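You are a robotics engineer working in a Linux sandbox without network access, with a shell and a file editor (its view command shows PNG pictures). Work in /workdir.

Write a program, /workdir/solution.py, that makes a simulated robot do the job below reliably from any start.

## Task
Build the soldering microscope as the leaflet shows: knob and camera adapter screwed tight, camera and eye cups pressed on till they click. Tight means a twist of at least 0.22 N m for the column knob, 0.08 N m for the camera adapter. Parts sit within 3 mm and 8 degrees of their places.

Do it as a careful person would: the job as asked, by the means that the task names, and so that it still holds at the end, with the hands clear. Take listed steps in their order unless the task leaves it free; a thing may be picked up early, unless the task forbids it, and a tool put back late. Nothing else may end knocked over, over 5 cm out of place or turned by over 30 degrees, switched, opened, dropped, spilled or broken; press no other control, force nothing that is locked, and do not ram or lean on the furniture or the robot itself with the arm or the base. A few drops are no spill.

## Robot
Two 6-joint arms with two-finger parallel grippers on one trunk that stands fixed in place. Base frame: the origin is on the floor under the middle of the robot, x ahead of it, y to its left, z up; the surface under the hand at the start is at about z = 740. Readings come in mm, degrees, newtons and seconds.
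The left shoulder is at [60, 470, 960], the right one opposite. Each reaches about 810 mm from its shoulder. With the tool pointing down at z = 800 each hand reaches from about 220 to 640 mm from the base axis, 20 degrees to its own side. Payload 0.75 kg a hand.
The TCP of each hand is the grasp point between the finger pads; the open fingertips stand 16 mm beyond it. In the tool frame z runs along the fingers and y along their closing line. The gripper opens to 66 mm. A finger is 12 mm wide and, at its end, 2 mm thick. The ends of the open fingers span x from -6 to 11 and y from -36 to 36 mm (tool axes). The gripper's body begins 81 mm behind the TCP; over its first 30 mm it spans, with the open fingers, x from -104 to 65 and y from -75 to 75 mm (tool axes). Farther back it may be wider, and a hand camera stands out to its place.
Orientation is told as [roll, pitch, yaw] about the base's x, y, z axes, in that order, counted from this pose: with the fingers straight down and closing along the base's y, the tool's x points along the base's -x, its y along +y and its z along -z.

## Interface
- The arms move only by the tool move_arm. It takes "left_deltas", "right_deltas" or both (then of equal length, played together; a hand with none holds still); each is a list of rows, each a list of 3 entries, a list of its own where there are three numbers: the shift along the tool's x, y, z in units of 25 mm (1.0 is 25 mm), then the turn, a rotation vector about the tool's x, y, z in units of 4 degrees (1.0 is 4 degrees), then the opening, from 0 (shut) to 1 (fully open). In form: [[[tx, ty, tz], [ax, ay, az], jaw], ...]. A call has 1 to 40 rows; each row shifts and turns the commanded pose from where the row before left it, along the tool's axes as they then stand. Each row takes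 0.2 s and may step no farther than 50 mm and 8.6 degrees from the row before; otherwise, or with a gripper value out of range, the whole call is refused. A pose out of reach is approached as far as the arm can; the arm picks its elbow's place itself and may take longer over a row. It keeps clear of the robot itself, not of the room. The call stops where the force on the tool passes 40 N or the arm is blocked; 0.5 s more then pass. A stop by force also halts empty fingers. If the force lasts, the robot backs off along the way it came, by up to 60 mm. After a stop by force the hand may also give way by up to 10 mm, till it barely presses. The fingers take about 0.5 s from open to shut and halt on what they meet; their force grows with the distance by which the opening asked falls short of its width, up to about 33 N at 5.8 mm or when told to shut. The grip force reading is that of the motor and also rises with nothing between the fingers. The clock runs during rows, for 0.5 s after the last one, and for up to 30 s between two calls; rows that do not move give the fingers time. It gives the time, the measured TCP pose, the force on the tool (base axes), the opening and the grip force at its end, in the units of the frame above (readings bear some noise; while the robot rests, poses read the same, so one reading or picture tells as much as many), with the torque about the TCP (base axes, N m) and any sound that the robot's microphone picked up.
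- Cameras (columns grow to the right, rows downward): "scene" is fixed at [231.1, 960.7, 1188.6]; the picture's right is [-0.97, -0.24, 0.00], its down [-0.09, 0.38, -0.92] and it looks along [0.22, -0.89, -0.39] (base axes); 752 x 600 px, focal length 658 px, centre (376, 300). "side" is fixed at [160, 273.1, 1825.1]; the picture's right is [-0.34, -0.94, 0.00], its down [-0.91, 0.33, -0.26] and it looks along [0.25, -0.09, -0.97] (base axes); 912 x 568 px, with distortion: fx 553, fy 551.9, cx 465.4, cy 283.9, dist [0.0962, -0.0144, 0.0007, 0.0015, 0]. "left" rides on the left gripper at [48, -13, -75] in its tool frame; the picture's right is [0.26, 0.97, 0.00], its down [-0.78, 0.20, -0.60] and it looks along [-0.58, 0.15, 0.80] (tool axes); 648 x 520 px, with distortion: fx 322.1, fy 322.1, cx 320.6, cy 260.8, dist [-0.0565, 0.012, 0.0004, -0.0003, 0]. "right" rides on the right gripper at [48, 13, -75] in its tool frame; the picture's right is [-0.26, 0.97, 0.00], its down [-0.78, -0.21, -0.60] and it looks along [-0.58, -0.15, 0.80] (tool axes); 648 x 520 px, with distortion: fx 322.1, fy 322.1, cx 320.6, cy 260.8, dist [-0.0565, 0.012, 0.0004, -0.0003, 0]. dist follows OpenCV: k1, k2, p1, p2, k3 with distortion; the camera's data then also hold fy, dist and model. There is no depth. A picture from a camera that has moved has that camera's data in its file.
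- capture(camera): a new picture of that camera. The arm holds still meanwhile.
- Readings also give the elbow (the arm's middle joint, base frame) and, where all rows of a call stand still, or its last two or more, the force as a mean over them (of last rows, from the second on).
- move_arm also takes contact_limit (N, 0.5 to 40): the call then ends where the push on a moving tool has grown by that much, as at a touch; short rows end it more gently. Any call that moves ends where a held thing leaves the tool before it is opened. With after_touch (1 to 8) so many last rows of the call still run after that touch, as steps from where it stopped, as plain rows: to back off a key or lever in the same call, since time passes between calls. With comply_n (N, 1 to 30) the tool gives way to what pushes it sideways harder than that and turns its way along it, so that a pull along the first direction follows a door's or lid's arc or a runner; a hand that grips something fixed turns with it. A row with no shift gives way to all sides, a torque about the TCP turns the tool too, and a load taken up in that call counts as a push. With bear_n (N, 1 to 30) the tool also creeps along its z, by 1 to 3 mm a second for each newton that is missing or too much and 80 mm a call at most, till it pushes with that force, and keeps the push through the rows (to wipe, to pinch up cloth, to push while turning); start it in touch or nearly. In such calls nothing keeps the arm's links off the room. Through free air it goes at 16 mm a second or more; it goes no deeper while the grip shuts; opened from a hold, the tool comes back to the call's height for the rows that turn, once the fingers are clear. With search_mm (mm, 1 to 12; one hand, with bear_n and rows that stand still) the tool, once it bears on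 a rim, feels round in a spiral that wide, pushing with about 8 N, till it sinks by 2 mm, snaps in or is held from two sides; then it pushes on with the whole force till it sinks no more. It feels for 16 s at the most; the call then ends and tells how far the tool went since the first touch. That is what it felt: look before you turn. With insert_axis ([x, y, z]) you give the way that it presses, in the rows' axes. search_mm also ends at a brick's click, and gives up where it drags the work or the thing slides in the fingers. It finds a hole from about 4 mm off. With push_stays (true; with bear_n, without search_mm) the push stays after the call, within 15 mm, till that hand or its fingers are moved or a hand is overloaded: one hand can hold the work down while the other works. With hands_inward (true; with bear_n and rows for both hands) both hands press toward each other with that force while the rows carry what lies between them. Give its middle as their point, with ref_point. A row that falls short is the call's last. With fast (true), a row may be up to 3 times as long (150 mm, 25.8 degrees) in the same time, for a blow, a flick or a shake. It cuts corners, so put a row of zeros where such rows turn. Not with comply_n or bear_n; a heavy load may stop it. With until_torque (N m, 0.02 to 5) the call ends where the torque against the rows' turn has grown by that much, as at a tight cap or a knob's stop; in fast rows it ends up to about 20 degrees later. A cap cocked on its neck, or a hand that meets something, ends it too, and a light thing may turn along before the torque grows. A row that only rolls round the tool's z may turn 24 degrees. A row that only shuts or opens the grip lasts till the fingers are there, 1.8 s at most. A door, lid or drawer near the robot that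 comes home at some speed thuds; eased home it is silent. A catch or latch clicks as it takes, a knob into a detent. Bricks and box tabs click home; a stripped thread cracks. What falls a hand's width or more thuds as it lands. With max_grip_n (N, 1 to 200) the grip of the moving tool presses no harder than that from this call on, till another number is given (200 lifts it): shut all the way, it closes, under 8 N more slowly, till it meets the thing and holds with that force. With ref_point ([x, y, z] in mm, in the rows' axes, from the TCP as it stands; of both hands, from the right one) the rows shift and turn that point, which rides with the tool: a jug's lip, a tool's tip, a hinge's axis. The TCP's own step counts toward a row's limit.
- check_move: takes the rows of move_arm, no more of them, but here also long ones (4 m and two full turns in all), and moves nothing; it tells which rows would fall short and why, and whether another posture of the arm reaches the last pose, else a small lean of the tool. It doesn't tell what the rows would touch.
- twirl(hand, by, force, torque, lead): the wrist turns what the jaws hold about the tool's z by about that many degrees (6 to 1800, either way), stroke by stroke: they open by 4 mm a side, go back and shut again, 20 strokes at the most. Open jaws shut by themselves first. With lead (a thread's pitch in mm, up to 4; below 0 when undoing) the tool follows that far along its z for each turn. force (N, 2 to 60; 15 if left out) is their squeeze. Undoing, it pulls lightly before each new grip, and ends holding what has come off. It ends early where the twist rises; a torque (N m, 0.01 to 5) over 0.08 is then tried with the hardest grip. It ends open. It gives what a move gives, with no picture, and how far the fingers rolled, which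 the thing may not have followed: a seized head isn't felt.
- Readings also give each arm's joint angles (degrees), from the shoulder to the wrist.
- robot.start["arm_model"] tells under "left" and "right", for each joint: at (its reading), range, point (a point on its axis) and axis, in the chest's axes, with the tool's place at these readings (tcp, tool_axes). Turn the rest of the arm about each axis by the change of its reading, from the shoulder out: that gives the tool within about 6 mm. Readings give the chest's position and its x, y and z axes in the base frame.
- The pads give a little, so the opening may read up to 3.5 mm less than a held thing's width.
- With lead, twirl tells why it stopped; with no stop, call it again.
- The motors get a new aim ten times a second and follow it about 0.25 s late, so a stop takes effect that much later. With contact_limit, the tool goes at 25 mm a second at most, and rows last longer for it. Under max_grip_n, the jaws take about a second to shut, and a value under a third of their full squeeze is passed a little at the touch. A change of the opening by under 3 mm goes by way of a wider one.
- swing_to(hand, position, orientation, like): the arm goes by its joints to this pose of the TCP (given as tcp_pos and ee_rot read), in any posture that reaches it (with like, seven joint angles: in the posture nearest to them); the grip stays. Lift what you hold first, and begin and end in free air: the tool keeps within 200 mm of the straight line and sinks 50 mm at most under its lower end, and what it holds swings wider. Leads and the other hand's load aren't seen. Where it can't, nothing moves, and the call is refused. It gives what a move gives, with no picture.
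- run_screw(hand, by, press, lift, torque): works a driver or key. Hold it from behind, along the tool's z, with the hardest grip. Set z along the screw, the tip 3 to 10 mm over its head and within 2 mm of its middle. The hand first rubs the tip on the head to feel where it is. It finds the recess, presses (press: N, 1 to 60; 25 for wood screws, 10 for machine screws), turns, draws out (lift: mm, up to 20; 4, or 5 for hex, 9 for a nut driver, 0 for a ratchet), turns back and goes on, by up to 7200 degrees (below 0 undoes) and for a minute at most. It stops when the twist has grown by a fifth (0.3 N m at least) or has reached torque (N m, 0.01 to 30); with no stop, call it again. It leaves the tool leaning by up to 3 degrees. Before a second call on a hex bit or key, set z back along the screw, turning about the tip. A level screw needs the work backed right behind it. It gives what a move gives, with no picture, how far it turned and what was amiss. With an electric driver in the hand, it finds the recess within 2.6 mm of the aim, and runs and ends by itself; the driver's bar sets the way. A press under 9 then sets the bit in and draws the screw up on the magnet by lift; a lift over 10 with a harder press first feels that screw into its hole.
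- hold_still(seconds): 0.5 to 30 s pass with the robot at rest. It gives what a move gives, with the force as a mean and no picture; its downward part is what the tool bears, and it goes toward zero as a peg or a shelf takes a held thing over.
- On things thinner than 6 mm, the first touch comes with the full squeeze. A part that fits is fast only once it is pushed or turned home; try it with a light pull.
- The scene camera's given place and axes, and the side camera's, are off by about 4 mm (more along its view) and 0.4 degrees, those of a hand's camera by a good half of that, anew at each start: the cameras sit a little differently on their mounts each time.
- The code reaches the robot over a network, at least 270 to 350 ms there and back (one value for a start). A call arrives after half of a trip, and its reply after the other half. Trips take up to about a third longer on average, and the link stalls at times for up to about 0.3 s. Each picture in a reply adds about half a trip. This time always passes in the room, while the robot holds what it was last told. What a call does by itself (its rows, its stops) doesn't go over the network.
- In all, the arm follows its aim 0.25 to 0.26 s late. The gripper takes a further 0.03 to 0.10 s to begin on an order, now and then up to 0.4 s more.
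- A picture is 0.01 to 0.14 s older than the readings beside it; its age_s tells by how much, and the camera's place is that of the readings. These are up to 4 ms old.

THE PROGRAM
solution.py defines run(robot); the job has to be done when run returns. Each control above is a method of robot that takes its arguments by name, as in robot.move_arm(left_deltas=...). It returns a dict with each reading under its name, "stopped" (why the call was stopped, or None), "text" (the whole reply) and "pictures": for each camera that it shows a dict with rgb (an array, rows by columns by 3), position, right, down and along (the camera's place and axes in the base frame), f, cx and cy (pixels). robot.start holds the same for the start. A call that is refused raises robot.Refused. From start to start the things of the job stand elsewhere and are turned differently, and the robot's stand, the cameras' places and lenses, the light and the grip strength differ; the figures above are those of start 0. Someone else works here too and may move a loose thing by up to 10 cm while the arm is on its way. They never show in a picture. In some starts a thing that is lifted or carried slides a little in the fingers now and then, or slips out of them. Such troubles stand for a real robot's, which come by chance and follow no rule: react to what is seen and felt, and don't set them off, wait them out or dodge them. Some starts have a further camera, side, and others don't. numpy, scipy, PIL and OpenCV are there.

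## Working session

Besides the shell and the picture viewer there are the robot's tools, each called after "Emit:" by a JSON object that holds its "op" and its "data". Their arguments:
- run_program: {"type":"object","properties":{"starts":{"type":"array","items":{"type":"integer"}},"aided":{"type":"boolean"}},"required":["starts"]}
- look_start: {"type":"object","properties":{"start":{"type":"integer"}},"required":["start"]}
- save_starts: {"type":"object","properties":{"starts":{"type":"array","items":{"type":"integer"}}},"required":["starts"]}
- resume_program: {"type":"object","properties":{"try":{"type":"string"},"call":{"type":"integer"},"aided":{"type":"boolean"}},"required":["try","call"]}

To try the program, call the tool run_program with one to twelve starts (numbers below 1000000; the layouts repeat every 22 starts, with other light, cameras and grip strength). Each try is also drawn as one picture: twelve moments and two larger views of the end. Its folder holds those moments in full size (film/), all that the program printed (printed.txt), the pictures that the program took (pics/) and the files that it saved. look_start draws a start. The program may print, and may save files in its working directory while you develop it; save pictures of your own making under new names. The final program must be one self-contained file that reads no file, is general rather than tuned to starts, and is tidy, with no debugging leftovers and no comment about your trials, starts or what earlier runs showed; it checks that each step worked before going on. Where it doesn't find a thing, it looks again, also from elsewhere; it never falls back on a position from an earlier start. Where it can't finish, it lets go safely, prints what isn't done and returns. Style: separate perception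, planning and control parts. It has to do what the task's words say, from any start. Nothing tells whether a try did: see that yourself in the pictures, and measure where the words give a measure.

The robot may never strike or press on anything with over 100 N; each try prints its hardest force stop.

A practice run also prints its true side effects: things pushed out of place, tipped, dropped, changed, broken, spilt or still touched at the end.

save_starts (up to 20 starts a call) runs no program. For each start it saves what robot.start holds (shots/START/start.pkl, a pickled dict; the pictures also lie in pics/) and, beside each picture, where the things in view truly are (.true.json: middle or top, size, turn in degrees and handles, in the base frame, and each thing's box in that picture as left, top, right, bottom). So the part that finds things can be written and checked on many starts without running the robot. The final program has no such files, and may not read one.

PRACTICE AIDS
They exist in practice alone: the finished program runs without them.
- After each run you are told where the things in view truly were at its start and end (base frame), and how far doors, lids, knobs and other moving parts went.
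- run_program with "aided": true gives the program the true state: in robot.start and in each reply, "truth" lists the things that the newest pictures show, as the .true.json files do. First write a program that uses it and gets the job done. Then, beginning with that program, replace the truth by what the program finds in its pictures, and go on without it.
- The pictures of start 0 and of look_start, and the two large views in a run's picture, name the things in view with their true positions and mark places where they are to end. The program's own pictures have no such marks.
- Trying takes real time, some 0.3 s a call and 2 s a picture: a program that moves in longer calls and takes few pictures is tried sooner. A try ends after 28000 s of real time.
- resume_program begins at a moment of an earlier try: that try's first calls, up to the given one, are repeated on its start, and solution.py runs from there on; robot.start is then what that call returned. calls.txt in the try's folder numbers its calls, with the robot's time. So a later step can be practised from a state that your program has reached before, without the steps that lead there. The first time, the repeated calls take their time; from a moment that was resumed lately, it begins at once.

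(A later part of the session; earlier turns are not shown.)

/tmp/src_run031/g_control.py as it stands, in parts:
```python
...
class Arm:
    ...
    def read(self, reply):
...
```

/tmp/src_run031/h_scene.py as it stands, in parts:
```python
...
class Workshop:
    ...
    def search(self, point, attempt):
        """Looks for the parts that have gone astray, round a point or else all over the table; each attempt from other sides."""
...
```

```bash
cd /workdir/dev; python - <<'EOF'
import glob,re
for d in sorted(glob.glob('/workdir/runs/03[01]_*')):
    ls=open(d+'/notes.txt').read().split('\n')
    try: a=[i for i,l in enumerate(ls) if 'DONE 9 ' in l][0]; b=[i for i,l in enumerate(ls) if 'DONE 10 ' in l][0]
    except IndexError: continue
    out=[]; rng=''
    for l in ls[a:b]:
        if ' range ' in l: rng+=l.split('range')[1]
        if '== column knob' in l and 'True' in l: rng+=' '+l.split()[4]+' '+l.split()[-1]
        m=re.search(r'ring:(-?\d+)/(\d) focu:(-?\d+)/(\d)',l)
        if m and (' turn ' in l or ' look ' in l):
            t=l.split()[2] if ' turn ' in l else '0'
            out.append(f"{float(t):.0f}{'S' if 'stopped' in l else ''}:{m[1]},{m[3]}"+('t' if m[4]=='1' else ''))
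    print(d[-11:],rng,'|',out[0],*[o for o in out[1:] if float(o.split(':')[0].rstrip('S'))>1000][:9])
EOF
grep -h -E "review|poke" ../runs/030_start{0,1,2,3}/notes.txt | cut -c1-200 | head -70
```

```text
/030_start0  left 50.0 10 -55 0.0 | 0:-3,0t 1096:-4,-1t 1357:-4,-1t 1485S:-4,-2 1493S:-4,-2 1496S:-4,-2
/030_start1  left 50.0 10 -65 0.0 | 0:1,-1t 1266:0,-1t 1493S:-1,-2 1498S:-1,-2 1501S:-1,-2
030_start11  right 50.0 10 -90 0.0 | 0:1,0t 1189:1,-1t 1294S:1,-1t 1493:0,-2 1511S:0,-2 1512S:0,-2 1512S:0,-2
030_start12  right 50.0 10 -90 0.0 | 0:-1,0t 1292:-1,0t 1490S:-2,-1 1495S:-2,-1 1502S:-2,-1
030_start13  right 40.0 25 -90 0.0 | 0:1,1t 1011:0,1t 1472:-1,0 1498S:-1,-1 1501S:-1,-1 1503S:-1,-1
030_start16  left 60.0 10 -45 0.0 | 0:-2,13t 1145:-1,14t 1364:-2,13t 1493S:-2,12 1504S:-2,12 1521S:-2,12 1536S:-2,12 1536S:-2,12 1592:-3,12 1610S:-3,12
/030_start2  right 50.0 15 -70 0.0 | 0:3,0t 1093:3,-1t 1433:2,-2 1496S:2,-2 1497S:2,-2 1503S:2,-2
030_start20  right 60.0 0 -45 0.0 | 0:-1,-1t 1124:-2,-2t 1304:-2,-2t 1483:-3,-3 1496S:-3,-3 1516S:-3,-3 1516S:-3,-3 1517S:-3,-3
030_start21  right 50.0 10 -60 0.0 | 0:-2,-1t 1180:-3,-2t 1460:-3,-3 1506S:-3,-3 1512S:-3,-3 1587S:-4,-3 1689S:-4,-3 1699S:-4,-3 1707S:-4,-3 1719S:-4,-3
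/030_start3  right 50.0 5 -65 0.0 | 0:1,-1t 1185:0,-2t 1466:0,-3 1509S:-1,-3 1512S:-1,-3 1524S:-1,-3 1526S:-1,-3 1527S:-1,-3
/030_start8  right 30.0 25 -90 0.0 | 0:0,1t 1011:0,1t 1471:0,1 1483S:0,1 1486S:-1,1 1492S:-1,1
/030_start9  right 50.0 15 -70 0.0 | 0:-4,0t 1092:-4,0t 1432:-4,-1 1503S:-4,-2 1504S:-4,-2 1505S:-4,-2
031_start48  right 50.0 20 -60 0.0 | 0:2,1t 1019:2,2t 1338:2,2t 1494S:1,1 1502S:1,1 1504S:1,1
031_start49  left 60.0 5 -35 0.0 | 0:1,2t 1150:3,5t 1310:4,5t 1468:3,4 1503S:3,4 1504S:3,4 1507S:3,4
031_start50  right 50.0 10 -90 0.0 | 0:1,2t 1292:1,2t 1495S:1,1 1498S:1,1 1501S:1,1
031_start51  right 60.0 15 -60 0.0 15 -85 0.0 | 0:1,1t 1262:2,2t 1512S:1,1 1596S:1,0 1631S:1,0 1706:1,0 1720S:1,0 1732S:1,0 1744S:1,0 1757S:1,0
031_start54  left 60.0 15 -65 0.0 | 0:1,1t 1024:1,0t 1342:1,0t 1501S:0,-1 1505S:0,-1 1506S:0,-1
031_start55  right 40.0 20 -90 0.0 | 0:2,3t 1413:2,3 1494S:2,3 1499S:2,3 1508S:2,3
031_start58  left 50.0 15 -55 0.0 | 0:1,0t 1176:2,1t 1456:1,-1 1486S:0,-1 1491S:0,-1 1496S:0,-1
031_start59  left 50.0 5 -60 0.0 | 0:1,1t 1100:1,2t 1361:1,2t 1489S:0,0 1500S:0,0 1508S:0,0 1508S:0,0
031_start61  right 50.0 10 -70 0.0 | 0:1,1t 1030:1,1t 1349:1,1t 1506S:0,0 1507S:0,0 1508S:0,0
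031_start62  right 40.0 25 -90 0.0 | 0:2,1t 1010:2,1t 1470:1,1 1491S:1,1 1494S:1,1 1497S:1,1
031_start63  right 50.0 10 -90 0.0 | 0:2,2t 1291:3,2t 1490S:2,1 1498S:2,1 1544S:2,1 1545S:2,1 1546S:2,1
031_start65  right 60.0 5 -75 0.0 | 0:1,1t 1032:2,2t 1351:2,2t 1499S:1,1 1500S:1,1 1524S:1,1 1524S:1,1 1525S:1,1
943 review [bg 1033/1366 | bg 1041/1262] [3.7, 0.4, 2.2] ring:-4/0 focu:0/0 head:-2/0 knob:-73/0z965 adap:-52/0z1012
947 poke T(  1 -0 -0)[185/225 bg 70/72] 2.3 1.8 (-9.3 1.2 -0.7) (-4.1 7.2 1.2) ring:-4/0 focu:0/0 head:-2/0 knob:-73/0z965 adap:-52/0z1012
949 poke T(  1 -0 -0)[150/197 bg 68/68] 1.9 1.4 (-0.2 -1.1 0.4) (-5.0 7.4 2.1) ring:-4/0 focu:0/0 head:-2/0 knob:-73/0z965 adap:-51/0z1012
951 poke T(  1  1 -0)[150/196 bg 69/70] 1.2 0.9 (0.3 -0.8 0.2) (-3.4 7.6 1.3) ring:-4/0 focu:0/0 head:-1/0 knob:-73/0z965 adap:-51/0z1012
953 poke T(  1  0 -0)[146/194 bg 67/68] 0.2 0.2 (1.0 -1.2 1.3) (-3.3 7.9 1.1) ring:-4/0 focu:0/0 head:-1/0 knob:-73/0z965 adap:-50/0z1012
958 poke T(  1  0  0)[43/58 bg 369/418] 4.3 7.4 (-0.4 14.4 0.4) (-7.9 2.4 4.2) ring:-4/0 focu:0/0 head:0/0 knob:-73/0z965 adap:-49/0z1012
960 poke T(  2  0  1)[44/58 bg 415/481] 4.6 7.8 (3.7 6.0 0.1) (-9.8 9.0 3.5) ring:-4/0 focu:0/0 head:0/0 knob:-73/0z965 adap:-49/0z1012
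962 poke T(  2  0  1)[46/62 bg 424/507] 4.7 8.0 (6.6 5.6 -0.5) (-10.4 9.0 3.7) ring:-4/0 focu:0/0 head:0/0 knob:-73/0z965 adap:-49/0z1012
964 poke T(  2  0  1)[46/61 bg 430/511] 4.7 8.0 (6.4 5.4 -0.3) (-9.4 8.1 3.1) ring:-4/0 focu:0/0 head:0/0 knob:-73/0z965 adap:-49/0z1012
970 review [bg 1013/1349 | bg 952/1161] [3.5, 0.2, -0.0] ring:-4/0 focu:0/0 head:0/0 knob:-73/0z965 adap:-49/0z1012
974 poke T(  2 -0  1)[43/59 bg 372/412] 4.4 7.6 (-0.1 14.6 -0.7) (-7.3 2.5 3.0) ring:-4/0 focu:0/0 head:0/0 knob:-73/0z965 adap:-49/0z1012
976 poke T(  2  1  1)[41/56 bg 381/472] 4.6 7.8 (1.3 6.2 -0.6) (-12.5 10.8 5.2) ring:-3/0 focu:0/0 head:0/0 knob:-73/0z965 adap:-49/0z1012
978 poke T(  2  1  1)[42/56 bg 431/490] 4.5 7.7 (1.3 5.9 -0.7) (-16.0 14.2 5.8) ring:-3/0 focu:0/0 head:0/0 knob:-73/0z965 adap:-49/0z1012
980 poke T(  1  1  1)[40/55 bg 434/490] 4.4 7.5 (1.2 5.7 -1.2) (-15.3 13.1 5.2) ring:-3/0 focu:0/0 head:0/0 knob:-73/0z965 adap:-49/0z1012
986 review [bg 1014/1364 | bg 926/1113] [3.4, 0.0, -0.0] ring:-3/0 focu:0/0 head:0/0 knob:-73/0z965 adap:-49/0z1012
990 poke T(  1  0  1)[39/54 bg 351/395] 4.4 7.5 (-0.9 13.9 -0.9) (-7.8 1.8 3.8) ring:-3/0 focu:0/0 head:0/0 knob:-73/0z965 adap:-49/0z1012
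992 poke T(  1  0  1)[42/57 bg 385/457] 4.2 7.2 (0.1 5.7 -0.8) (-14.7 11.2 4.7) ring:-3/0 focu:0/0 head:0/0 knob:-73/0z965 adap:-49/0z1012
994 poke T(  1 -0  1)[44/57 bg 417/473] 4.1 7.0 (1.3 5.6 0.1) (-16.4 14.2 5.3) ring:-3/0 focu:0/0 head:0/0 knob:-73/0z965 adap:-49/0z1012
996 poke T(  1  1  1)[42/56 bg 387/463] 4.3 7.4 (0.9 5.6 -1.2) (-16.5 14.7 5.0) ring:-3/0 focu:0/0 head:0/0 knob:-73/0z965 adap:-49/0z1012
890 review [bg 996/1192 | bg 966/1181] [0.9, 3.3, -3.6] ring:-1/0 focu:-3/0 head:0/0 knob:228/0z965 adap:-72/0z1012
894 poke T( -1 -0  0)[41/63 bg 299/361] 3.4 5.9 (-0.2 13.1 -0.7) (-7.6 3.0 2.7) ring:-1/0 focu:-3/0 head:0/0 knob:228/0z965 adap:-72/0z1012
896 poke T( -2 -0  1)[40/62 bg 276/344] 3.4 5.9 (2.0 4.9 -0.4) (-10.0 6.0 3.8) ring:-1/0 focu:-3/0 head:0/0 knob:228/0z965 adap:-72/0z1012
898 poke T( -0  1  1)[41/59 bg 273/335] 3.1 5.3 (0.4 4.2 0.2) (-15.5 13.9 4.4) ring:-1/0 focu:-3/0 head:1/0 knob:228/0z965 adap:-71/0z1012
900 poke T( -1  1  1)[39/63 bg 284/338] 3.1 5.3 (4.4 3.6 -0.3) (-9.2 9.8 2.5) ring:-1/0 focu:-3/0 head:1/0 knob:228/0z965 adap:-71/0z1012
906 poke T( -1  0  0)[136/176 bg 179/208] -3.9 2.0 (-9.2 0.4 -0.5) (-4.6 5.4 1.5) ring:-1/0 focu:-3/0 head:1/0 knob:228/0z965 adap:-71/0z1012
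908 poke T( -0 -1  0)[124/159 bg 181/200] -3.4 1.8 (-0.4 -1.4 -0.0) (-4.0 5.4 2.2) ring:-1/0 focu:-3/0 head:0/0 knob:228/0z965 adap:-72/0z1012
910 poke T( -1 -0  1)[102/138 bg 180/198] -2.1 1.2 (0.2 -0.9 0.3) (-6.0 5.7 2.5) ring:-1/0 focu:-3/0 head:-1/0 knob:228/0z965 adap:-73/0z1012
912 poke T( -1 -0  1)[97/138 bg 175/195] -1.0 0.6 (0.9 -0.5 0.3) (-3.5 5.1 1.2) ring:-1/0 focu:-3/0 head:-2/0 knob:228/0z965 adap:-74/0z1012
917 poke T( -1  1  1)[44/59 bg 485/536] 2.2 3.7 (-1.6 9.9 0.5) (-5.8 2.2 3.2) ring:-1/0 focu:-3/0 head:-2/0 knob:228/0z965 adap:-74/0z1012
919 poke T( -1  1  1)[44/59 bg 417/490] 2.3 3.9 (0.1 0.8 -0.4) (-6.1 2.3 2.7) ring:-1/0 focu:-3/0 head:-2/0 knob:228/0z965 adap:-74/0z1012
921 poke T( -1  1  1)[45/59 bg 438/501] 2.2 3.7 (1.1 0.7 -0.6) (-9.0 6.8 3.9) ring:-1/0 focu:-3/0 head:-2/0 knob:228/0z965 adap:-74/0z1012
923 poke T( -1  1  1)[46/63 bg 437/516] 2.3 3.8 (2.1 0.5 -0.5) (-10.1 9.0 4.3) ring:-1/0 focu:-3/0 head:-2/0 knob:228/0z965 adap:-74/0z1012
929 review [bg 1139/1371 | bg 973/1204] [0.7, 2.8, -0.6] ring:-1/0 focu:-3/0 head:-2/0 knob:228/0z965 adap:-74/0z1012
933 poke T( -0  0  0)[46/63 bg 307/367] 3.1 5.3 (0.8 11.4 -0.0) (-7.3 3.5 2.2) ring:-1/0 focu:-3/0 head:-2/0 knob:228/0z965 adap:-74/0z1012
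935 poke T( -1  1  1)[48/62 bg 285/342] 3.1 5.3 (3.5 3.3 -0.4) (-8.6 7.4 2.9) ring:-1/0 focu:-3/0 head:-2/0 knob:228/0z965 adap:-74/0z1012
937 poke T( -2 -0  1)[51/62 bg 270/334] 3.2 5.4 (2.5 3.7 -0.3) (-11.1 12.6 2.3) ring:-1/0 focu:-3/0 head:-2/0 knob:228/0z965 adap:-74/0z1012
939 poke T( -0  1  1)[48/57 bg 271/330] 3.4 5.8 (-1.2 3.6 0.2) (-14.7 13.6 4.2) ring:-1/0 focu:-2/0 head:-2/0 knob:228/0z965 adap:-74/0z1012
945 review [bg 1136/1363 | bg 1002/1224] [0.6, 2.4, -0.6] ring:0/0 focu:-2/0 head:-2/0 knob:228/0z965 adap:-74/0z1012
949 poke T( -0  0  1)[43/61 bg 299/364] 2.3 3.9 (1.7 11.0 -0.7) (-5.7 3.2 1.7) ring:0/0 focu:-2/0 head:-2/0 knob:228/0z965 adap:-74/0z1012
951 poke T( -0  1  1)[53/62 bg 278/335] 2.6 4.4 (2.6 2.7 0.8) (-7.9 8.5 1.9) ring:0/0 focu:-2/0 head:-2/0 knob:228/0z965 adap:-74/0z1012
953 poke T( -0  1  1)[50/62 bg 281/336] 2.8 4.8 (3.1 2.8 -0.1) (-7.4 6.7 3.0) ring:0/0 focu:-2/0 head:-2/0 knob:228/0z965 adap:-74/0z1012
955 poke T( -0  1  1)[50/62 bg 278/339] 2.7 4.5 (3.9 2.3 -0.7) (-8.6 7.5 2.9) ring:0/0 focu:-2/0 head:-2/0 knob:228/0z965 adap:-74/0z1012
859 review [bg 1097/1397 | bg 1189/1478] [-2.1, 1.5, 7.2] ring:2/0 focu:-1/0 head:-9/0 knob:266/0z965 adap:14/0z1012
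863 poke T(  0  2 -0)[78/118 bg 290/392] 1.7 3.0 (1.3 10.4 0.3) (-7.1 4.6 2.9) ring:2/0 focu:-1/0 head:-9/0 knob:266/0z965 adap:14/0z1012
865 poke T(  0  1  0)[71/114 bg 288/375] 1.5 2.7 (1.6 1.4 -1.2) (-6.3 5.4 2.1) ring:2/0 focu:-1/0 head:-9/0 knob:266/0z965 adap:14/0z1012
867 poke T(  0  2 -0)[68/111 bg 286/372] 1.4 2.6 (0.7 1.4 -0.6) (-10.9 10.6 2.8) ring:2/0 focu:-1/0 head:-9/0 knob:266/0z965 adap:14/0z1012
869 poke T( -0  2  0)[76/110 bg 311/393] 1.5 2.7 (4.3 0.6 -0.7) (-9.8 7.1 2.8) ring:2/0 focu:-1/0 head:-8/0 knob:266/0z965 adap:14/0z1012
875 poke T(  1  1  0)[109/130 bg 232/299] 8.2 4.4 (-11.7 4.1 0.6) (-2.4 -4.3 1.0) ring:2/0 focu:-1/0 head:-8/0 knob:266/0z965 adap:14/0z1012
877 poke T(  0  1  0)[113/156 bg 252/324] 6.0 3.3 (-2.4 1.6 0.1) (-5.4 -4.6 2.7) ring:2/0 focu:-1/0 head:-6/0 knob:266/0z965 adap:16/0z1012
879 poke T( -1  2 -0)[82/118 bg 230/318] 2.8 1.6 (1.0 2.6 1.2) (-3.8 -5.0 0.8) ring:2/0 focu:-1/0 head:-3/0 knob:266/0z965 adap:19/0z1012
881 poke T( -0  2  0)[123/153 bg 232/293] 0.7 0.4 (1.5 0.2 -1.0) (-3.5 -6.4 1.9) ring:2/0 focu:-1/0 head:-1/0 knob:266/0z965 adap:21/0z1012
886 poke T(  1 -2 -1)[87/108 bg 371/439] -5.3 9.0 (-0.1 -10.9 0.3) (-5.7 -2.7 2.4) ring:2/0 focu:-1/0 head:0/0 knob:266/0z965 adap:22/0z1012
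888 poke T(  0 -1 -1)[77/99 bg 368/452] -5.2 8.7 (1.2 -3.4 -0.5) (-10.2 -5.7 3.2) ring:2/0 focu:-1/0 head:0/0 knob:266/0z965 adap:22/0z1012
890 poke T(  1 -1 -1)[75/96 bg 373/450] -4.4 7.5 (0.6 -3.0 -0.6) (-10.9 -10.9 3.9) ring:2/0 focu:-1/0 head:0/0 knob:266/0z965 adap:22/0z1012
892 poke T(  0  0 -1)[80/100 bg 370/459] -3.7 6.2 (4.0 -2.8 -1.5) (-8.3 -6.4 3.9) ring:2/0 focu:-1/0 head:0/0 knob:266/0z965 adap:22/0z1012
898 review [bg 997/1254 | bg 1124/1399] [-2.1, 1.2, -0.9] ring:2/0 focu:-1/0 head:0/0 knob:266/0z965 adap:22/0z1012
903 poke T( -0  2  0)[80/116 bg 278/389] 1.3 2.3 (0.8 9.6 -0.1) (-6.9 5.3 2.3) ring:2/0 focu:-1/0 head:0/0 knob:266/0z965 adap:22/0z1012
905 poke T( -0  2  0)[71/109 bg 279/371] 1.2 2.1 (0.4 1.0 0.1) (-10.0 9.5 2.9) ring:2/0 focu:-1/0 head:0/0 knob:266/0z965 adap:22/0z1012
907 poke T( -0  2  1)[72/106 bg 283/376] 1.1 1.9 (1.9 0.6 -0.5) (-7.2 4.4 2.3) ring:2/0 focu:-1/0 head:0/0 knob:266/0z965 adap:22/0z1012
909 poke T( -0  3  0)[69/103 bg 291/383] 1.0 1.8 (2.7 0.1 -0.2) (-8.5 8.4 2.4) ring:2/0 focu:-1/0 head:0/0 knob:266/0z965 adap:22/0z1012
915 poke T(  1 -2 -1)[87/108 bg 383/443] -4.9 8.3 (-1.2 -11.0 1.3) (-5.7 -1.4 3.5) ring:2/0 focu:-1/0 head:0/0 knob:266/0z965 adap:22/0z1012
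917 poke T(  1 -1 -1)[75/96 bg 376/455] -4.5 7.6 (0.6 -2.9 -1.1) (-6.8 -5.1 3.5) ring:2/0 focu:-1/0 head:0/0 knob:266/0z965 adap:22/0z1012
919 poke T(  0 -0 -1)[84/103 bg 362/451] -3.8 6.4 (3.6 -2.4 -1.2) (-6.9 -5.1 3.0) ring:2/0 focu:-1/0 head:0/0 knob:266/0z965 adap:22/0z1012
921 poke T(  0  0 -1)[83/103 bg 357/442] -3.5 5.9 (3.3 -2.3 -1.3) (-8.5 -7.6 3.4) ring:2/0 focu:-1/0 head:0/0 knob:266/0z965 adap:22/0z1012
927 review [bg 981/1215 | bg 1106/1382] [-2.0, 1.2, -0.9] ring:2/0 focu:-1/0 head:0/0 knob:266/0z965 adap:22/0z1012
932 poke T( -0  2  0)[72/110 bg 296/391] 1.2 2.2 (1.1 9.0 0.0) (-7.7 6.2 2.4) ring:2/0 focu:-1/0 head:0/0 knob:266/0z965 adap:22/0z1012
934 poke T( -0  2  1)[72/112 bg 275/371] 1.4 2.4 (0.3 1.2 0.4) (-8.2 5.3 2.5) ring:2/0 focu:-1/0 head:0/0 knob:266/0z965 adap:22/0z1012
936 poke T( -0  2  1)[73/104 bg 282/376] 1.2 2.2 (1.8 0.7 -0.0) (-7.7 5.0 2.9) ring:2/0 focu:-1/0 head:0/0 knob:266/0z965 adap:22/0z1012
938 poke T( -0  2  1)[71/104 bg 289/385] 1.1 2.0 (3.6 0.1 -0.1) (-9.4 7.6 3.5) ring:2/0 focu:-1/0 head:0/0 knob:266/0z965 adap:22/0z1012
944 poke T(  1 -1 -1)[90/108 bg 382/439] -4.7 8.0 (-1.5 -11.6 1.1) (-5.9 -2.9 2.9) ring:2/0 focu:-1/0 head:0/0 knob:266/0z965 adap:22/0z1012
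```

```bash
cd /workdir; wc -l src/*.py; ls dev; cat src/j_fitting.py
```

```text
   379 src/a_geometry.py
   323 src/b_models.py
   525 src/c_vision.py
   404 src/d_detect.py
   131 src/e_paths.py
   405 src/f_grasps.py
   203 src/g_control.py
   208 src/h_scene.py
    13 src/head.py
   145 src/i_handling.py
   324 src/j_fitting.py
   147 src/k_job.py
  3207 total
__pycache__
ba.pkl
ba.py
ba2.py
c.py
cmd_.py
drv.py
ed.py
ex.py
f1.py
f2.pkl
f2.py
fd.py
fr.py
g1.py
g2.py
g3.py
g4.py
g5.py
g6.py
geo.py
h1.py
ins.py
k1.py
k2.py
lg.py
lib.py
lifts.py
load.py
m1.py
m2.py
m3.py
mont.py
near.py
nf.py
o1.py
o2.py
o3.py
o4.py
o5.py
o6.py
pm.py
q1.py
rec.py
rp.py
s1.py
s2.py
s3.py
s4.py
s5.py
s6.py
s7.py
s8.py
se.py
sim.py
st.py
state.py
stops.py
t1.py
t2.py
t3.py
t4.py
t5.py
t6.py
t7.py
tm.py
tr.py
v.py
world1.pkl
world11.pkl
world12.pkl
world16.pkl
world20.pkl
world21.pkl
world3.pkl
world8.pkl
x1.py
x2.py
x3.py
x4.py
x5.py
yw.py
z.py
# ======================================================================================
# Control: fitting a part to its mate
# ======================================================================================


class Mating:
    """A part on its way to the pose `goal` at its seat; its places are those of its mouth, in a frame at the mate's entrance."""

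    def __init__(self, world, step, goal):
        self.world, self.step, self.thing = world, step, step.thing
        self.mouth = inverse(goal) @ step.goal(world) @ pose(step.mouth)
        self.dip, self.guided = (7.5, 3.0) if step.travel > 40 else (min(5.0, step.travel + 1), min(1.8, 0.55 * step.travel))

    @property
    def gate(self):
        return self.step.goal(self.world) @ pose(self.step.mouth + self.step.travel * UP)

    @property
    def axis(self):
        return self.gate[:3, 2]

    @property
    def state(self):
        return inverse(self.gate) @ self.thing.pose @ self.mouth

    @property
    def aside(self):
        return norm(self.state[:2, 3])

    @property
    def depth(self):
        return -self.state[2, 3]

    @property
    def height(self):
        """How far the part is from its seat."""
        return self.step.travel - self.depth

    @property
    def is_home(self):
        """Whether the part sits in its place; one that swings on its seat is set straight later."""
        turn = vec_of(self.state[:3, :3]) * [1, 1, self.step.kind not in SWINGING]
        return abs(self.height) < np.clip(0.4 * self.step.travel, 1.8, 2.6) and self.aside < 3 and norm(turn) < 6

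    def has_entered(self, margin=0.0):
        """Whether the mate guides the part, or else the part is so well over it that it may be let go."""
        if self.step.drop > self.step.travel:
            return (self.aside < 0.6 + margin and self.depth > -3.5) or (self.aside < 1.6 and self.depth > 0.6)
        return self.aside < 2.5 + 0.3 * self.depth and self.depth > self.guided + margin

    def place(self, height, aside=(0, 0), turn=None):
        """The part's pose with its mouth at some height over the entrance."""
        return self.gate @ pose((*aside, height), turn) @ inverse(self.mouth)


class Strokes:
    """Turns a part on its thread by arcs about the thread's axis, with a new grip for each."""

    def __init__(self, arm, mating, opening):
        self.arm, self.mating, self.opening = arm, mating, opening
        self.grip, self.turned = inverse(arm.hold.place), 0.0
        self.first, self.last = 0, 0

    def tool(self, turn):
        sunk = min(self.turned / 360 * self.mating.step.pitch + 0.4, self.mating.step.travel)
        return self.mating.place(-sunk, turn=rot_z(turn)) @ self.grip

    @property
    def at(self):
        return yaw_of(inverse(self.mating.gate) @ self.arm.tool @ inverse(self.grip) @ self.mating.mouth)

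    def limit(self, space, way, most):
        """How far the hand can go round one way, in reach and with room."""
        turn, before = 0, self.arm.q
        while abs(turn) < most:
            tool = self.tool(turn + way)
            q, low = space.reach(tool), shifted(tool, -self.mating.step.travel * self.mating.axis)
            if q is None or np.abs(q - before).max() > 26 or awkwardness(q) > 2.8 or room_of(space.field, low[None], self.opening)[0] < LEAST_ROOM:
                break
            turn, before = turn + way, q
        return turn

    def find_range(self, space):
        self.last = self.limit(space, -5, 90)
        self.first = self.limit(space, 5, 115 + self.last)
        return self.first - self.last

    def sweep(self, share):
        """The room that the arm takes on a share of its range."""
        tools = [self.tool(turn) for turn in np.linspace(self.first * share, self.last * share, 6)]
        return [arm_solid(self.arm.hand, self.arm.calibration.rough_joints(tool), tool, self.opening) for tool in tools]

    def arc(self, end, pace):
        """Postures on the way to a turn, at most `pace` degrees apart, and closer where the wrist swings fast."""
        turns = np.linspace(self.at, end, 25)
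        postures = self.arm.calibration.rough_joints(np.array([self.tool(turn) for turn in turns]))
        length = np.r_[0, np.cumsum(np.fmax(np.abs(np.diff(turns)) / pace, np.abs(np.diff(postures, axis=0)).max(1) / 13) + 1e-9)]
        return self.arm.postures_along([self.tool(turn) for turn in np.interp(eased(length[-1]) * length[-1], length, turns)])

    def turn(self, press=0.0, pace=6.0, **options):
        """Grips the part and turns it on; returns how far."""
        arm, start = self.arm, self.at
        arm.jaw = 0.0
        arm.push(self.arc(self.last, pace), -press * self.mating.axis, wait=1, **options)
        self.turned += start - self.at
        return start - self.at

    def go_back(self):
        arm, goal = self.arm, self.tool(self.first)
        arm.jaw = self.opening / FULL_OPENING
        arm.follow(self.arc(self.first, 7.0), wait=1)
        for _ in range(2):
            if norm(twist_between(goal, arm.tool)[:3]) > 3.5:
                note("  back", twist_between(goal, arm.tool)[:3], arm.stopped or "")
                arm.learn(goal, 0.5)
                RunUp(arm, goal, self.mating.axis).to(goal)


class Fitting(Mating):
    """One hand brings the part that it holds home, while the other watches or holds the work."""

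    def __init__(self, handler, arm, step, goal):
        super().__init__(handler.world, step, goal)
        self.handler, self.shop, self.arm = handler, handler.shop, arm
        self.helper, self.run_up, self.name, self.is_resumed = None, None, step.kind.name, step.thing.is_caught
        arm.sounds.clear()

    def tool(self, height, aside=(0, 0)):
        return self.place(height, aside) @ inverse(self.arm.hold.place)

    @property
    def has_clicked(self):
        return self.arm.sounds[-1:] in (["snap"], ["click"])

    def look(self, shaken=False):
        self.handler.look(self.arm, self.helper, shaken)

    def hover(self):
        """Brings the part's mouth close over its mate, and the other hand's camera beside it."""
        self.shop.go(self.arm, [self.tool(height) for height in (30, 45)])
        self.look()
        tell(self, "above", FIT)
        self.helper = self.shop.watch(self.arm, self.gate[:3, 3] + 8 * self.axis)
        self.run_up = RunUp(self.arm, self.tool(0), self.axis)
        for height, gain in ((15, 0.9), (4, 0.7)):
            self.run_up.to(self.tool(height))
            self.arm.learn(self.tool(height), gain)
            self.look()
            tell(self, "hover", FIT)

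    def enter(self):
        """Dips the part's mouth at its mate till it goes in."""
        step, random = self.step, np.random.default_rng(0)
        for attempt in range(14):
            aside = random.normal(size=2) * 0.06 * attempt * (step.drop < step.travel)
            self.run_up.to(self.tool(-self.dip, aside))
            tell(self, "try", aside)
            if self.has_entered(0.4) or attempt % 3 == 1:
                self.look(shaken=True)
                tell(self, "look", FIT)
                if self.has_entered(0.04 * attempt * (step.drop > step.travel)):
                    return
            self.arm.learn(self.tool(0, aside), 0.6, self.axis)
        raise Setback(f"the {self.name} does not go in")

    def slide_home(self):
        """Lowers the part along its mate in short moves, backing off where it sticks; tells whether it stayed on it."""
        arm, step, sticks = self.arm, self.step, 0
        while self.height > 4 and sticks < 3:
            depth = min(self.depth + 20, step.travel - 1)
            arm.press(self.tool(-depth), step=6.0)
            tell(self, "slid")
            if self.depth < depth - 5 or self.aside > 4:
                sticks += 1
                arm.press(self.tool(2 - self.depth, self.state[:2, 3] / 2))
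                self.look(shaken=True)
                tell(self, "stuck", FIT)
                if self.depth < 6 or self.aside > 8:
                    return False
            elif depth == step.travel - 1:
                break
        for again in range(2 * (sticks < 3)):
            if self.height > step.drop + 0.3 or (self.is_resumed and not again):
                arm.press(self.tool(-step.travel - 1.5), -3 * self.axis)
                tell(self, "pressed")
        return True

    def insert(self):
        for _ in range(3):
            self.enter()
            if self.slide_home():
                return True
            self.arm.glide(shifted(self.arm.tool, max(self.depth + 8, 0) * self.axis), 6.0)
        raise Setback(f"the {self.name} sticks")

    def touch(self):
        """Centres the part over a mate that may hold it from the first touch on, and sets it on lightly."""
        for _ in range(4):
            self.run_up.to(self.tool(4))
            tell(self, "hop")
            miss = self.aside
            self.arm.learn(self.tool(4), 0.6)
            if miss < 0.6:
                break
        self.look()
        tell(self, "look", FIT)
        self.run_up.to(self.tool(-1.5))
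        tell(self, "touch")
        self.look(shaken=True)
        tell(self, "look", FIT, yaws())

    def snap(self):
        """Presses the part on, harder each time, till it clicks; tells whether it did, or is fully on all the same."""
        arm, self.thing.is_caught = self.arm, True
        for force in (0, 4, 7, 10, 13):
            if self.has_clicked:
                return True
            arm.press(self.tool(-self.step.travel), -force * self.axis)
            tell(self, "press", force)
            if not self.has_clicked:
                self.look(shaken=True)
                tell(self, "look", FIT, yaws())
            if self.aside > 4:
                self.thing.is_caught = False
                raise Setback(f"the {self.name} has slid off its seat")
        return self.has_clicked or self.height < 1.5

    def make_room(self, strokes):
        """Finds the range for the strokes, and returns the force with which they have to press.

        A bearer that would turn along is held by the other hand or else pressed on its seat.
        """
        arm, bearer = self.arm, self.step.bearer(self.world)
        if bearer.seated:
            strokes.find_range(self.shop.space(arm, alone=True))
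            if self.handler.steady(arm.partner, bearer, map(strokes.sweep, (1.0, 0.7, 0.4, 0.0))):
                if strokes.find_range(self.shop.space(arm)) >= 25:
                    return 0.0
                self.handler.let_go(arm.partner)
        self.shop.park(arm.partner)
        if strokes.find_range(self.shop.space(arm)) < 20:
            raise Setback(f"there is no room to turn the {self.name}")
        return 14.0 * bearer.seated

    def screw(self):
        """Turns the part down its thread; tells whether its twist has then stopped three strokes running."""
        arm, step, self.helper, self.thing.is_caught = self.arm, self.step, None, True
        strokes, stops = Strokes(arm, self, self.handler.moves[arm.hand].opening), 0
        press = self.make_room(strokes)
        note("range", strokes.first, strokes.last, press)
        if not self.is_resumed:
            strokes.turn(max(press, 2.0))
        tell(self, "turn")
        while stops < 3 and strokes.turned < 360 * (step.travel / step.pitch + 3):
            strokes.go_back()
            turned = strokes.turn(press, 3.0 if stops else 6.0, until_torque=step.twist + 0.08)
            tell(self, "turn", strokes.turned, turned, arm.opening, arm.torque * 100, yaws(arm))
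            if self.handler.is_empty(arm):
                return False
            stops = 1 + stops * (turned < 10) if "torque" in (arm.stopped or "") else 0
        return stops == 3

    def seek(self, views):
        """Finds where about its mate some views show the part; tells whether they do."""
        step, tilts = self.step, [np.eye(3)] + [rot_vec(rot_z(turn) @ (10, 0, 0)) for turn in (0, 90, 180, 270)]
        places = [self.place(height, turn=tilt) for height in np.linspace(-step.travel, 0, 3) for tilt in tilts]
        if not step.kind.is_round:
            places += [self.place(-step.travel, turn=rot_z(side * turn)) for side in (1, -1) for turn in (7, 15, 26, 40)]
        return best_place(self.thing, places, spread(2.5, 4.0), views, self.world) > 0.5

    def confirm(self, is_fast):
        """Looks at the part that was let go, if need be from elsewhere too, and makes sure that it sits in its place.

        A part that was felt or heard to lock counts as fitted, unless it is seen to stand high.
        """
        arm, step, thing, views = self.arm, self.step, self.thing, []
        for turn in (None, 40, -40):
            thing.pose = self.place(-step.travel)
            thing.allow(spread(1.5, 2.0))
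            if turn is not None:
                sight = rot_z(turn) @ unit((thing.middle - shoulder(arm.hand)) * [1, 1, 0]) - 0.6 * UP
                self.shop.face(arm, thing.middle, np.add((130, 180, 250), thing.kind.radius), sight)
            fit = self.shop.look(arm, [thing], None if views else self.helper, views, shaken=True)
            views = fit.views
            tell(self, "left", FIT, yaws())
            if fit.support(thing) > 0.6 and self.is_home:
                return
        is_seen = self.seek(views)
        tell(self, "found", is_seen)
        if step.locks and is_fast and not (is_seen and self.height > 3):
            thing.pose = self.place(-step.travel)
        elif not is_seen:
            raise self.handler.lose(thing, "is not in its place")
        elif not self.is_home:
            slides_on = self.depth > self.guided and (step.travel > 40 or (step.travel > 7 and not self.is_resumed))
            thing.is_caught = self.aside < 3 and (self.depth > -1 if step.locks else slides_on)
            raise Setback(f"the {self.name} does not sit right")

    def bring_home(self):
        """Puts the part on its mate, unless it is there, and makes it fast; tells whether that seems done."""
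        if not self.is_resumed:
            self.hover()
        if not self.step.locks:
            return self.slide_home() if self.is_resumed else self.insert()
        if not self.is_resumed:
            self.touch()
        return self.snap() if self.step.clicks else self.screw()

    def run(self):
        try:
            is_fast = self.bring_home()
        except Slip:
            if self.aside > 10 or self.depth < -8:
                raise
            is_fast = self.has_clicked
        for arm in (self.arm, self.arm.partner):
            if arm.jaw == 0 or arm.hold is not None:
                self.handler.let_go(arm)
        is_fast = is_fast and not (self.step.clicks and self.arm.sounds[-1:] == ["pop"])
        self.confirm(is_fast)
        self.thing.is_caught = self.step.locks
        if self.step.locks and not is_fast:
            raise Setback(f"the {self.name} is not fast")
        self.thing.seat_on(self.step.bearer(self.world), self.place(-self.step.travel))
```

```bash
cd /workdir; cat src/k_job.py; cat src/head.py; cat dev/drv.py
```

```text
# ======================================================================================
# The job: building step by step
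# ======================================================================================


class Builder:
    """Takes the steps of the leaflet one by one, and tries again after a setback."""

    ATTEMPTS, STRAIGHT = 8, {FOCUS_ARM: 0.7, HEAD: 1.5, RING_LIGHT: 0.9}

    def __init__(self, robot):
        self.shop, self.steps = Workshop(robot), leaflet_steps()
        self.world, self.arms, self.handler = self.shop.world, self.shop.arms, Handler(self.shop)
        self.troubles, self.move = (Setback, robot.Refused, np.linalg.LinAlgError), None

    def plan(self, step):
        """The next carry for a step: of the handiest part of its kind, or else of a part that is in the way."""
        things = [t for t in self.world.loose() if t.kind is step.kind]
        if not things:
            raise Setback(f"no {step.kind.name} has been found")
        planners = [self.shop.planner(thing) for thing in things]
        move = min((planner.plan(step) for planner in planners), key=lambda option: option[0])[1]
        carries = (lambda planner: planner.plan(step)[1], Planner.fetch)
        move = move or next(filter(None, (planner.make_way(step, carry) for carry in carries for planner in planners)), None)
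        if move is None:
            raise self.handler.lose(things[0], "seems to lie where no hand can take it")
        return move

    def take_again(self, step):
        """Takes hold of a part that sits on its mate, but not yet fast; returns the arm."""
        thing, goal = step.thing, step.goal(self.world)
        height = apply(inverse(goal), thing.middle)[2] - thing.kind.middle[2]
        turn = 0.0 if thing.kind.is_round else -step.swing(self.world)
        thing.pose = goal @ pose(np.clip(height, 0, step.travel) * UP)
        thing.pose = thing.swung(turn)
        thing.allow(spread((0.5, 0.5, 1.0), 0.7))
        move = self.move = self.shop.planner(thing).in_place(HANDS, strokes=step.pitch > 0)
        if move is None:
            raise Setback(f"no hand can take hold of the {thing.kind.name} again")
        arm = self.shop.take_arm(move.hand)
        arm.hold = Hold(thing, self.handler.close_on(arm, move, lambda: self.shop.look(arm, [thing], shaken=True)), move.contact)
        return arm

    def carry(self, step):
        """Carries a part for a step to its seat, by way of the bench if need be."""
        if step.thing is not None and step.thing.is_caught:
            return Fitting(self.handler, self.take_again(step), step, step.goal(self.world)).run()
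        for _ in range(8):
            move = self.move = self.plan(step)
            note("==", move.thing.kind.name, move.hand, move.is_final, move.width, angle_between((move.goal @ move.grip)[:3, 2], -UP))
            arm = self.handler.pick(move)
            if arm is not None and move.is_final:
                step.thing = move.thing
                return Fitting(self.handler, arm, step, move.goal).run()
            if arm is not None:
                self.handler.set_down(arm, move.goal)
        raise Setback(f"the {step.kind.name} does not get to its place")

    def free_hands(self, step):
        """Gets the hands free after a setback; a part that is held and not fast goes back on the bench."""
        handler = self.handler
        for arm in sorted(self.arms.values(), key=lambda arm: arm.held is not None):
            if arm.held is not None and handler.is_empty(arm):
                handler.lose(arm.held, "has fallen")
                arm.hold = None
            if arm.held is not None and not arm.held.is_caught:
                arm.relax()
                arm.glide(shifted(arm.tool, step.way_out(self.world, arm.held, 20.0)))
                self.shop.park(arm.partner)
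                handler.look(arm)
                handler.set_down(arm, self.shop.planner(arm.held).put_away(arm.hand, arm.hold.place, handler.moves[arm.hand].opening))
            elif arm.jaw == 0 or arm.held is not None or self.shop.space(arm).gap(arm.q) < 5:
                handler.let_go(arm)

    def find_strays(self, step, attempt):
        """Looks for parts that went astray: round where they were, and then, if the step needs one, all over the table."""
        point, self.handler.astray = self.handler.astray, None
        if point is not None:
            self.shop.search(point, attempt)
            note("searched", [t.kind.name for t in self.world.parts if t.pose is None])
        if any(t.kind is step.kind and t.pose is None for t in self.world.parts):
            self.shop.search(None, attempt)
            note("surveyed", [t.kind.name for t in self.world.parts if t.pose is None])

    def do(self, step):
        for attempt in range(self.ATTEMPTS):
            try:
                self.move = None
                if attempt:
                    self.free_hands(step)
                self.find_strays(step, attempt)
                return self.carry(step)
            except self.troubles as trouble:
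                note("SETBACK", trouble)
                print(f"Trying again: {trouble}.")
                if self.move is not None and self.move.thing.pose is not None:
                    self.move.thing.shunned.append(self.move)
        raise Setback(f"the {step.kind.name} could not be fitted")

    def set_straight(self, kinds):
        """Turns back, one after the other, the parts of some kinds that have swung on their seats during the work."""
        steps = [step for step in self.steps if step.kind in kinds]
        for attempt in range(2 * len(steps) + 1):
            try:
                if attempt:
                    self.free_hands(steps[0])
                self.shop.review()
                swung = [step for step in steps if abs(step.swing(self.world)) > self.STRAIGHT[step.kind]]
                note("review", FIT, [round(step.swing(self.world), 1) for step in steps], yaws())
                if not swung:
                    return
                self.handler.straighten(swung[min(attempt // 2, len(swung) - 1)])
            except self.troubles as trouble:
                note("SETBACK", trouble)
                print(f"Trying again: {trouble}.")

    def build(self):
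        self.shop.take_stock()
        checkpoint(self, "stock")
        for step in self.steps:
            if step.kind is KNOB:
                self.set_straight((RING_LIGHT, FOCUS_ARM))
            self.do(step)
            checkpoint(self, f"{self.steps.index(step)}done")
            note("DONE", self.steps.index(step), step.kind.name)
        self.set_straight((HEAD,))

    def leave(self):
        """Lets go safely, takes the hands away and tells what is not done."""
        undone = [step for step in self.steps if step.thing is None or not step.thing.seated]
        actions = [functools.partial(self.free_hands, step) for step in undone[:1]]
        for action in actions + [functools.partial(self.shop.park, arm) for arm in self.arms.values()]:
            try:
                if self.world.fixtures is not None:
                    action()
            except self.troubles as trouble:
                print(f"While taking the hands away: {trouble}.")
        print(f"Not fitted: {', '.join(step.kind.name for step in undone)}." if undone else "The microscope is built.")


def run(robot):
    builder = Builder(robot)
    try:
        builder.build()
    except builder.troubles as trouble:
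        print(f"Giving up: {trouble}.")
    builder.leave()
"""Builds the soldering microscope of the leaflet with two arms."""

import copy
import functools
import itertools
import math
import re

import cv2
import numpy as np
from scipy.ndimage import map_coordinates
from scipy.sparse.csgraph import dijkstra
from scipy.spatial import ConvexHull
from c import *
import traceback
with_overlays()
START=int(os.getcwd().split('_start')[1]) if '_start' in os.getcwd() else -1
def limit(minutes):
    old=Rec.__getattr__
    def ga(s,n):
        if n in('move_arm','capture') and time.time()-s.t0>60*minutes: raise End()
        return old(s,n)
    Rec.__getattr__=ga
def guarded(b,job):
    try:
        try: job()
        except b.troubles as e: note('GAVE UP',e)
        checkpoint(b,'alldone'); note('FINISHED'); b.leave()
    except End: note('TIME UP')
    except Exception: note('CRASH',traceback.format_exc())
def chain_(robot):
    b=Builder(Rec(robot)); guarded(b,b.build)
def resume_(robot,run,name,which,after=()):
    b=resume(robot,run,name)
    for t in b.world.parts: t.shunned=[]
    def job():
        for i in which:
            if b.steps[i].kind is KNOB: b.set_straight((RING_LIGHT,FOCUS_ARM))
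            b.do(b.steps[i]); checkpoint(b,f'{i}done'); note('DONE',i,b.steps[i].kind.name)
        if after: b.set_straight(after)
    guarded(b,job)
```

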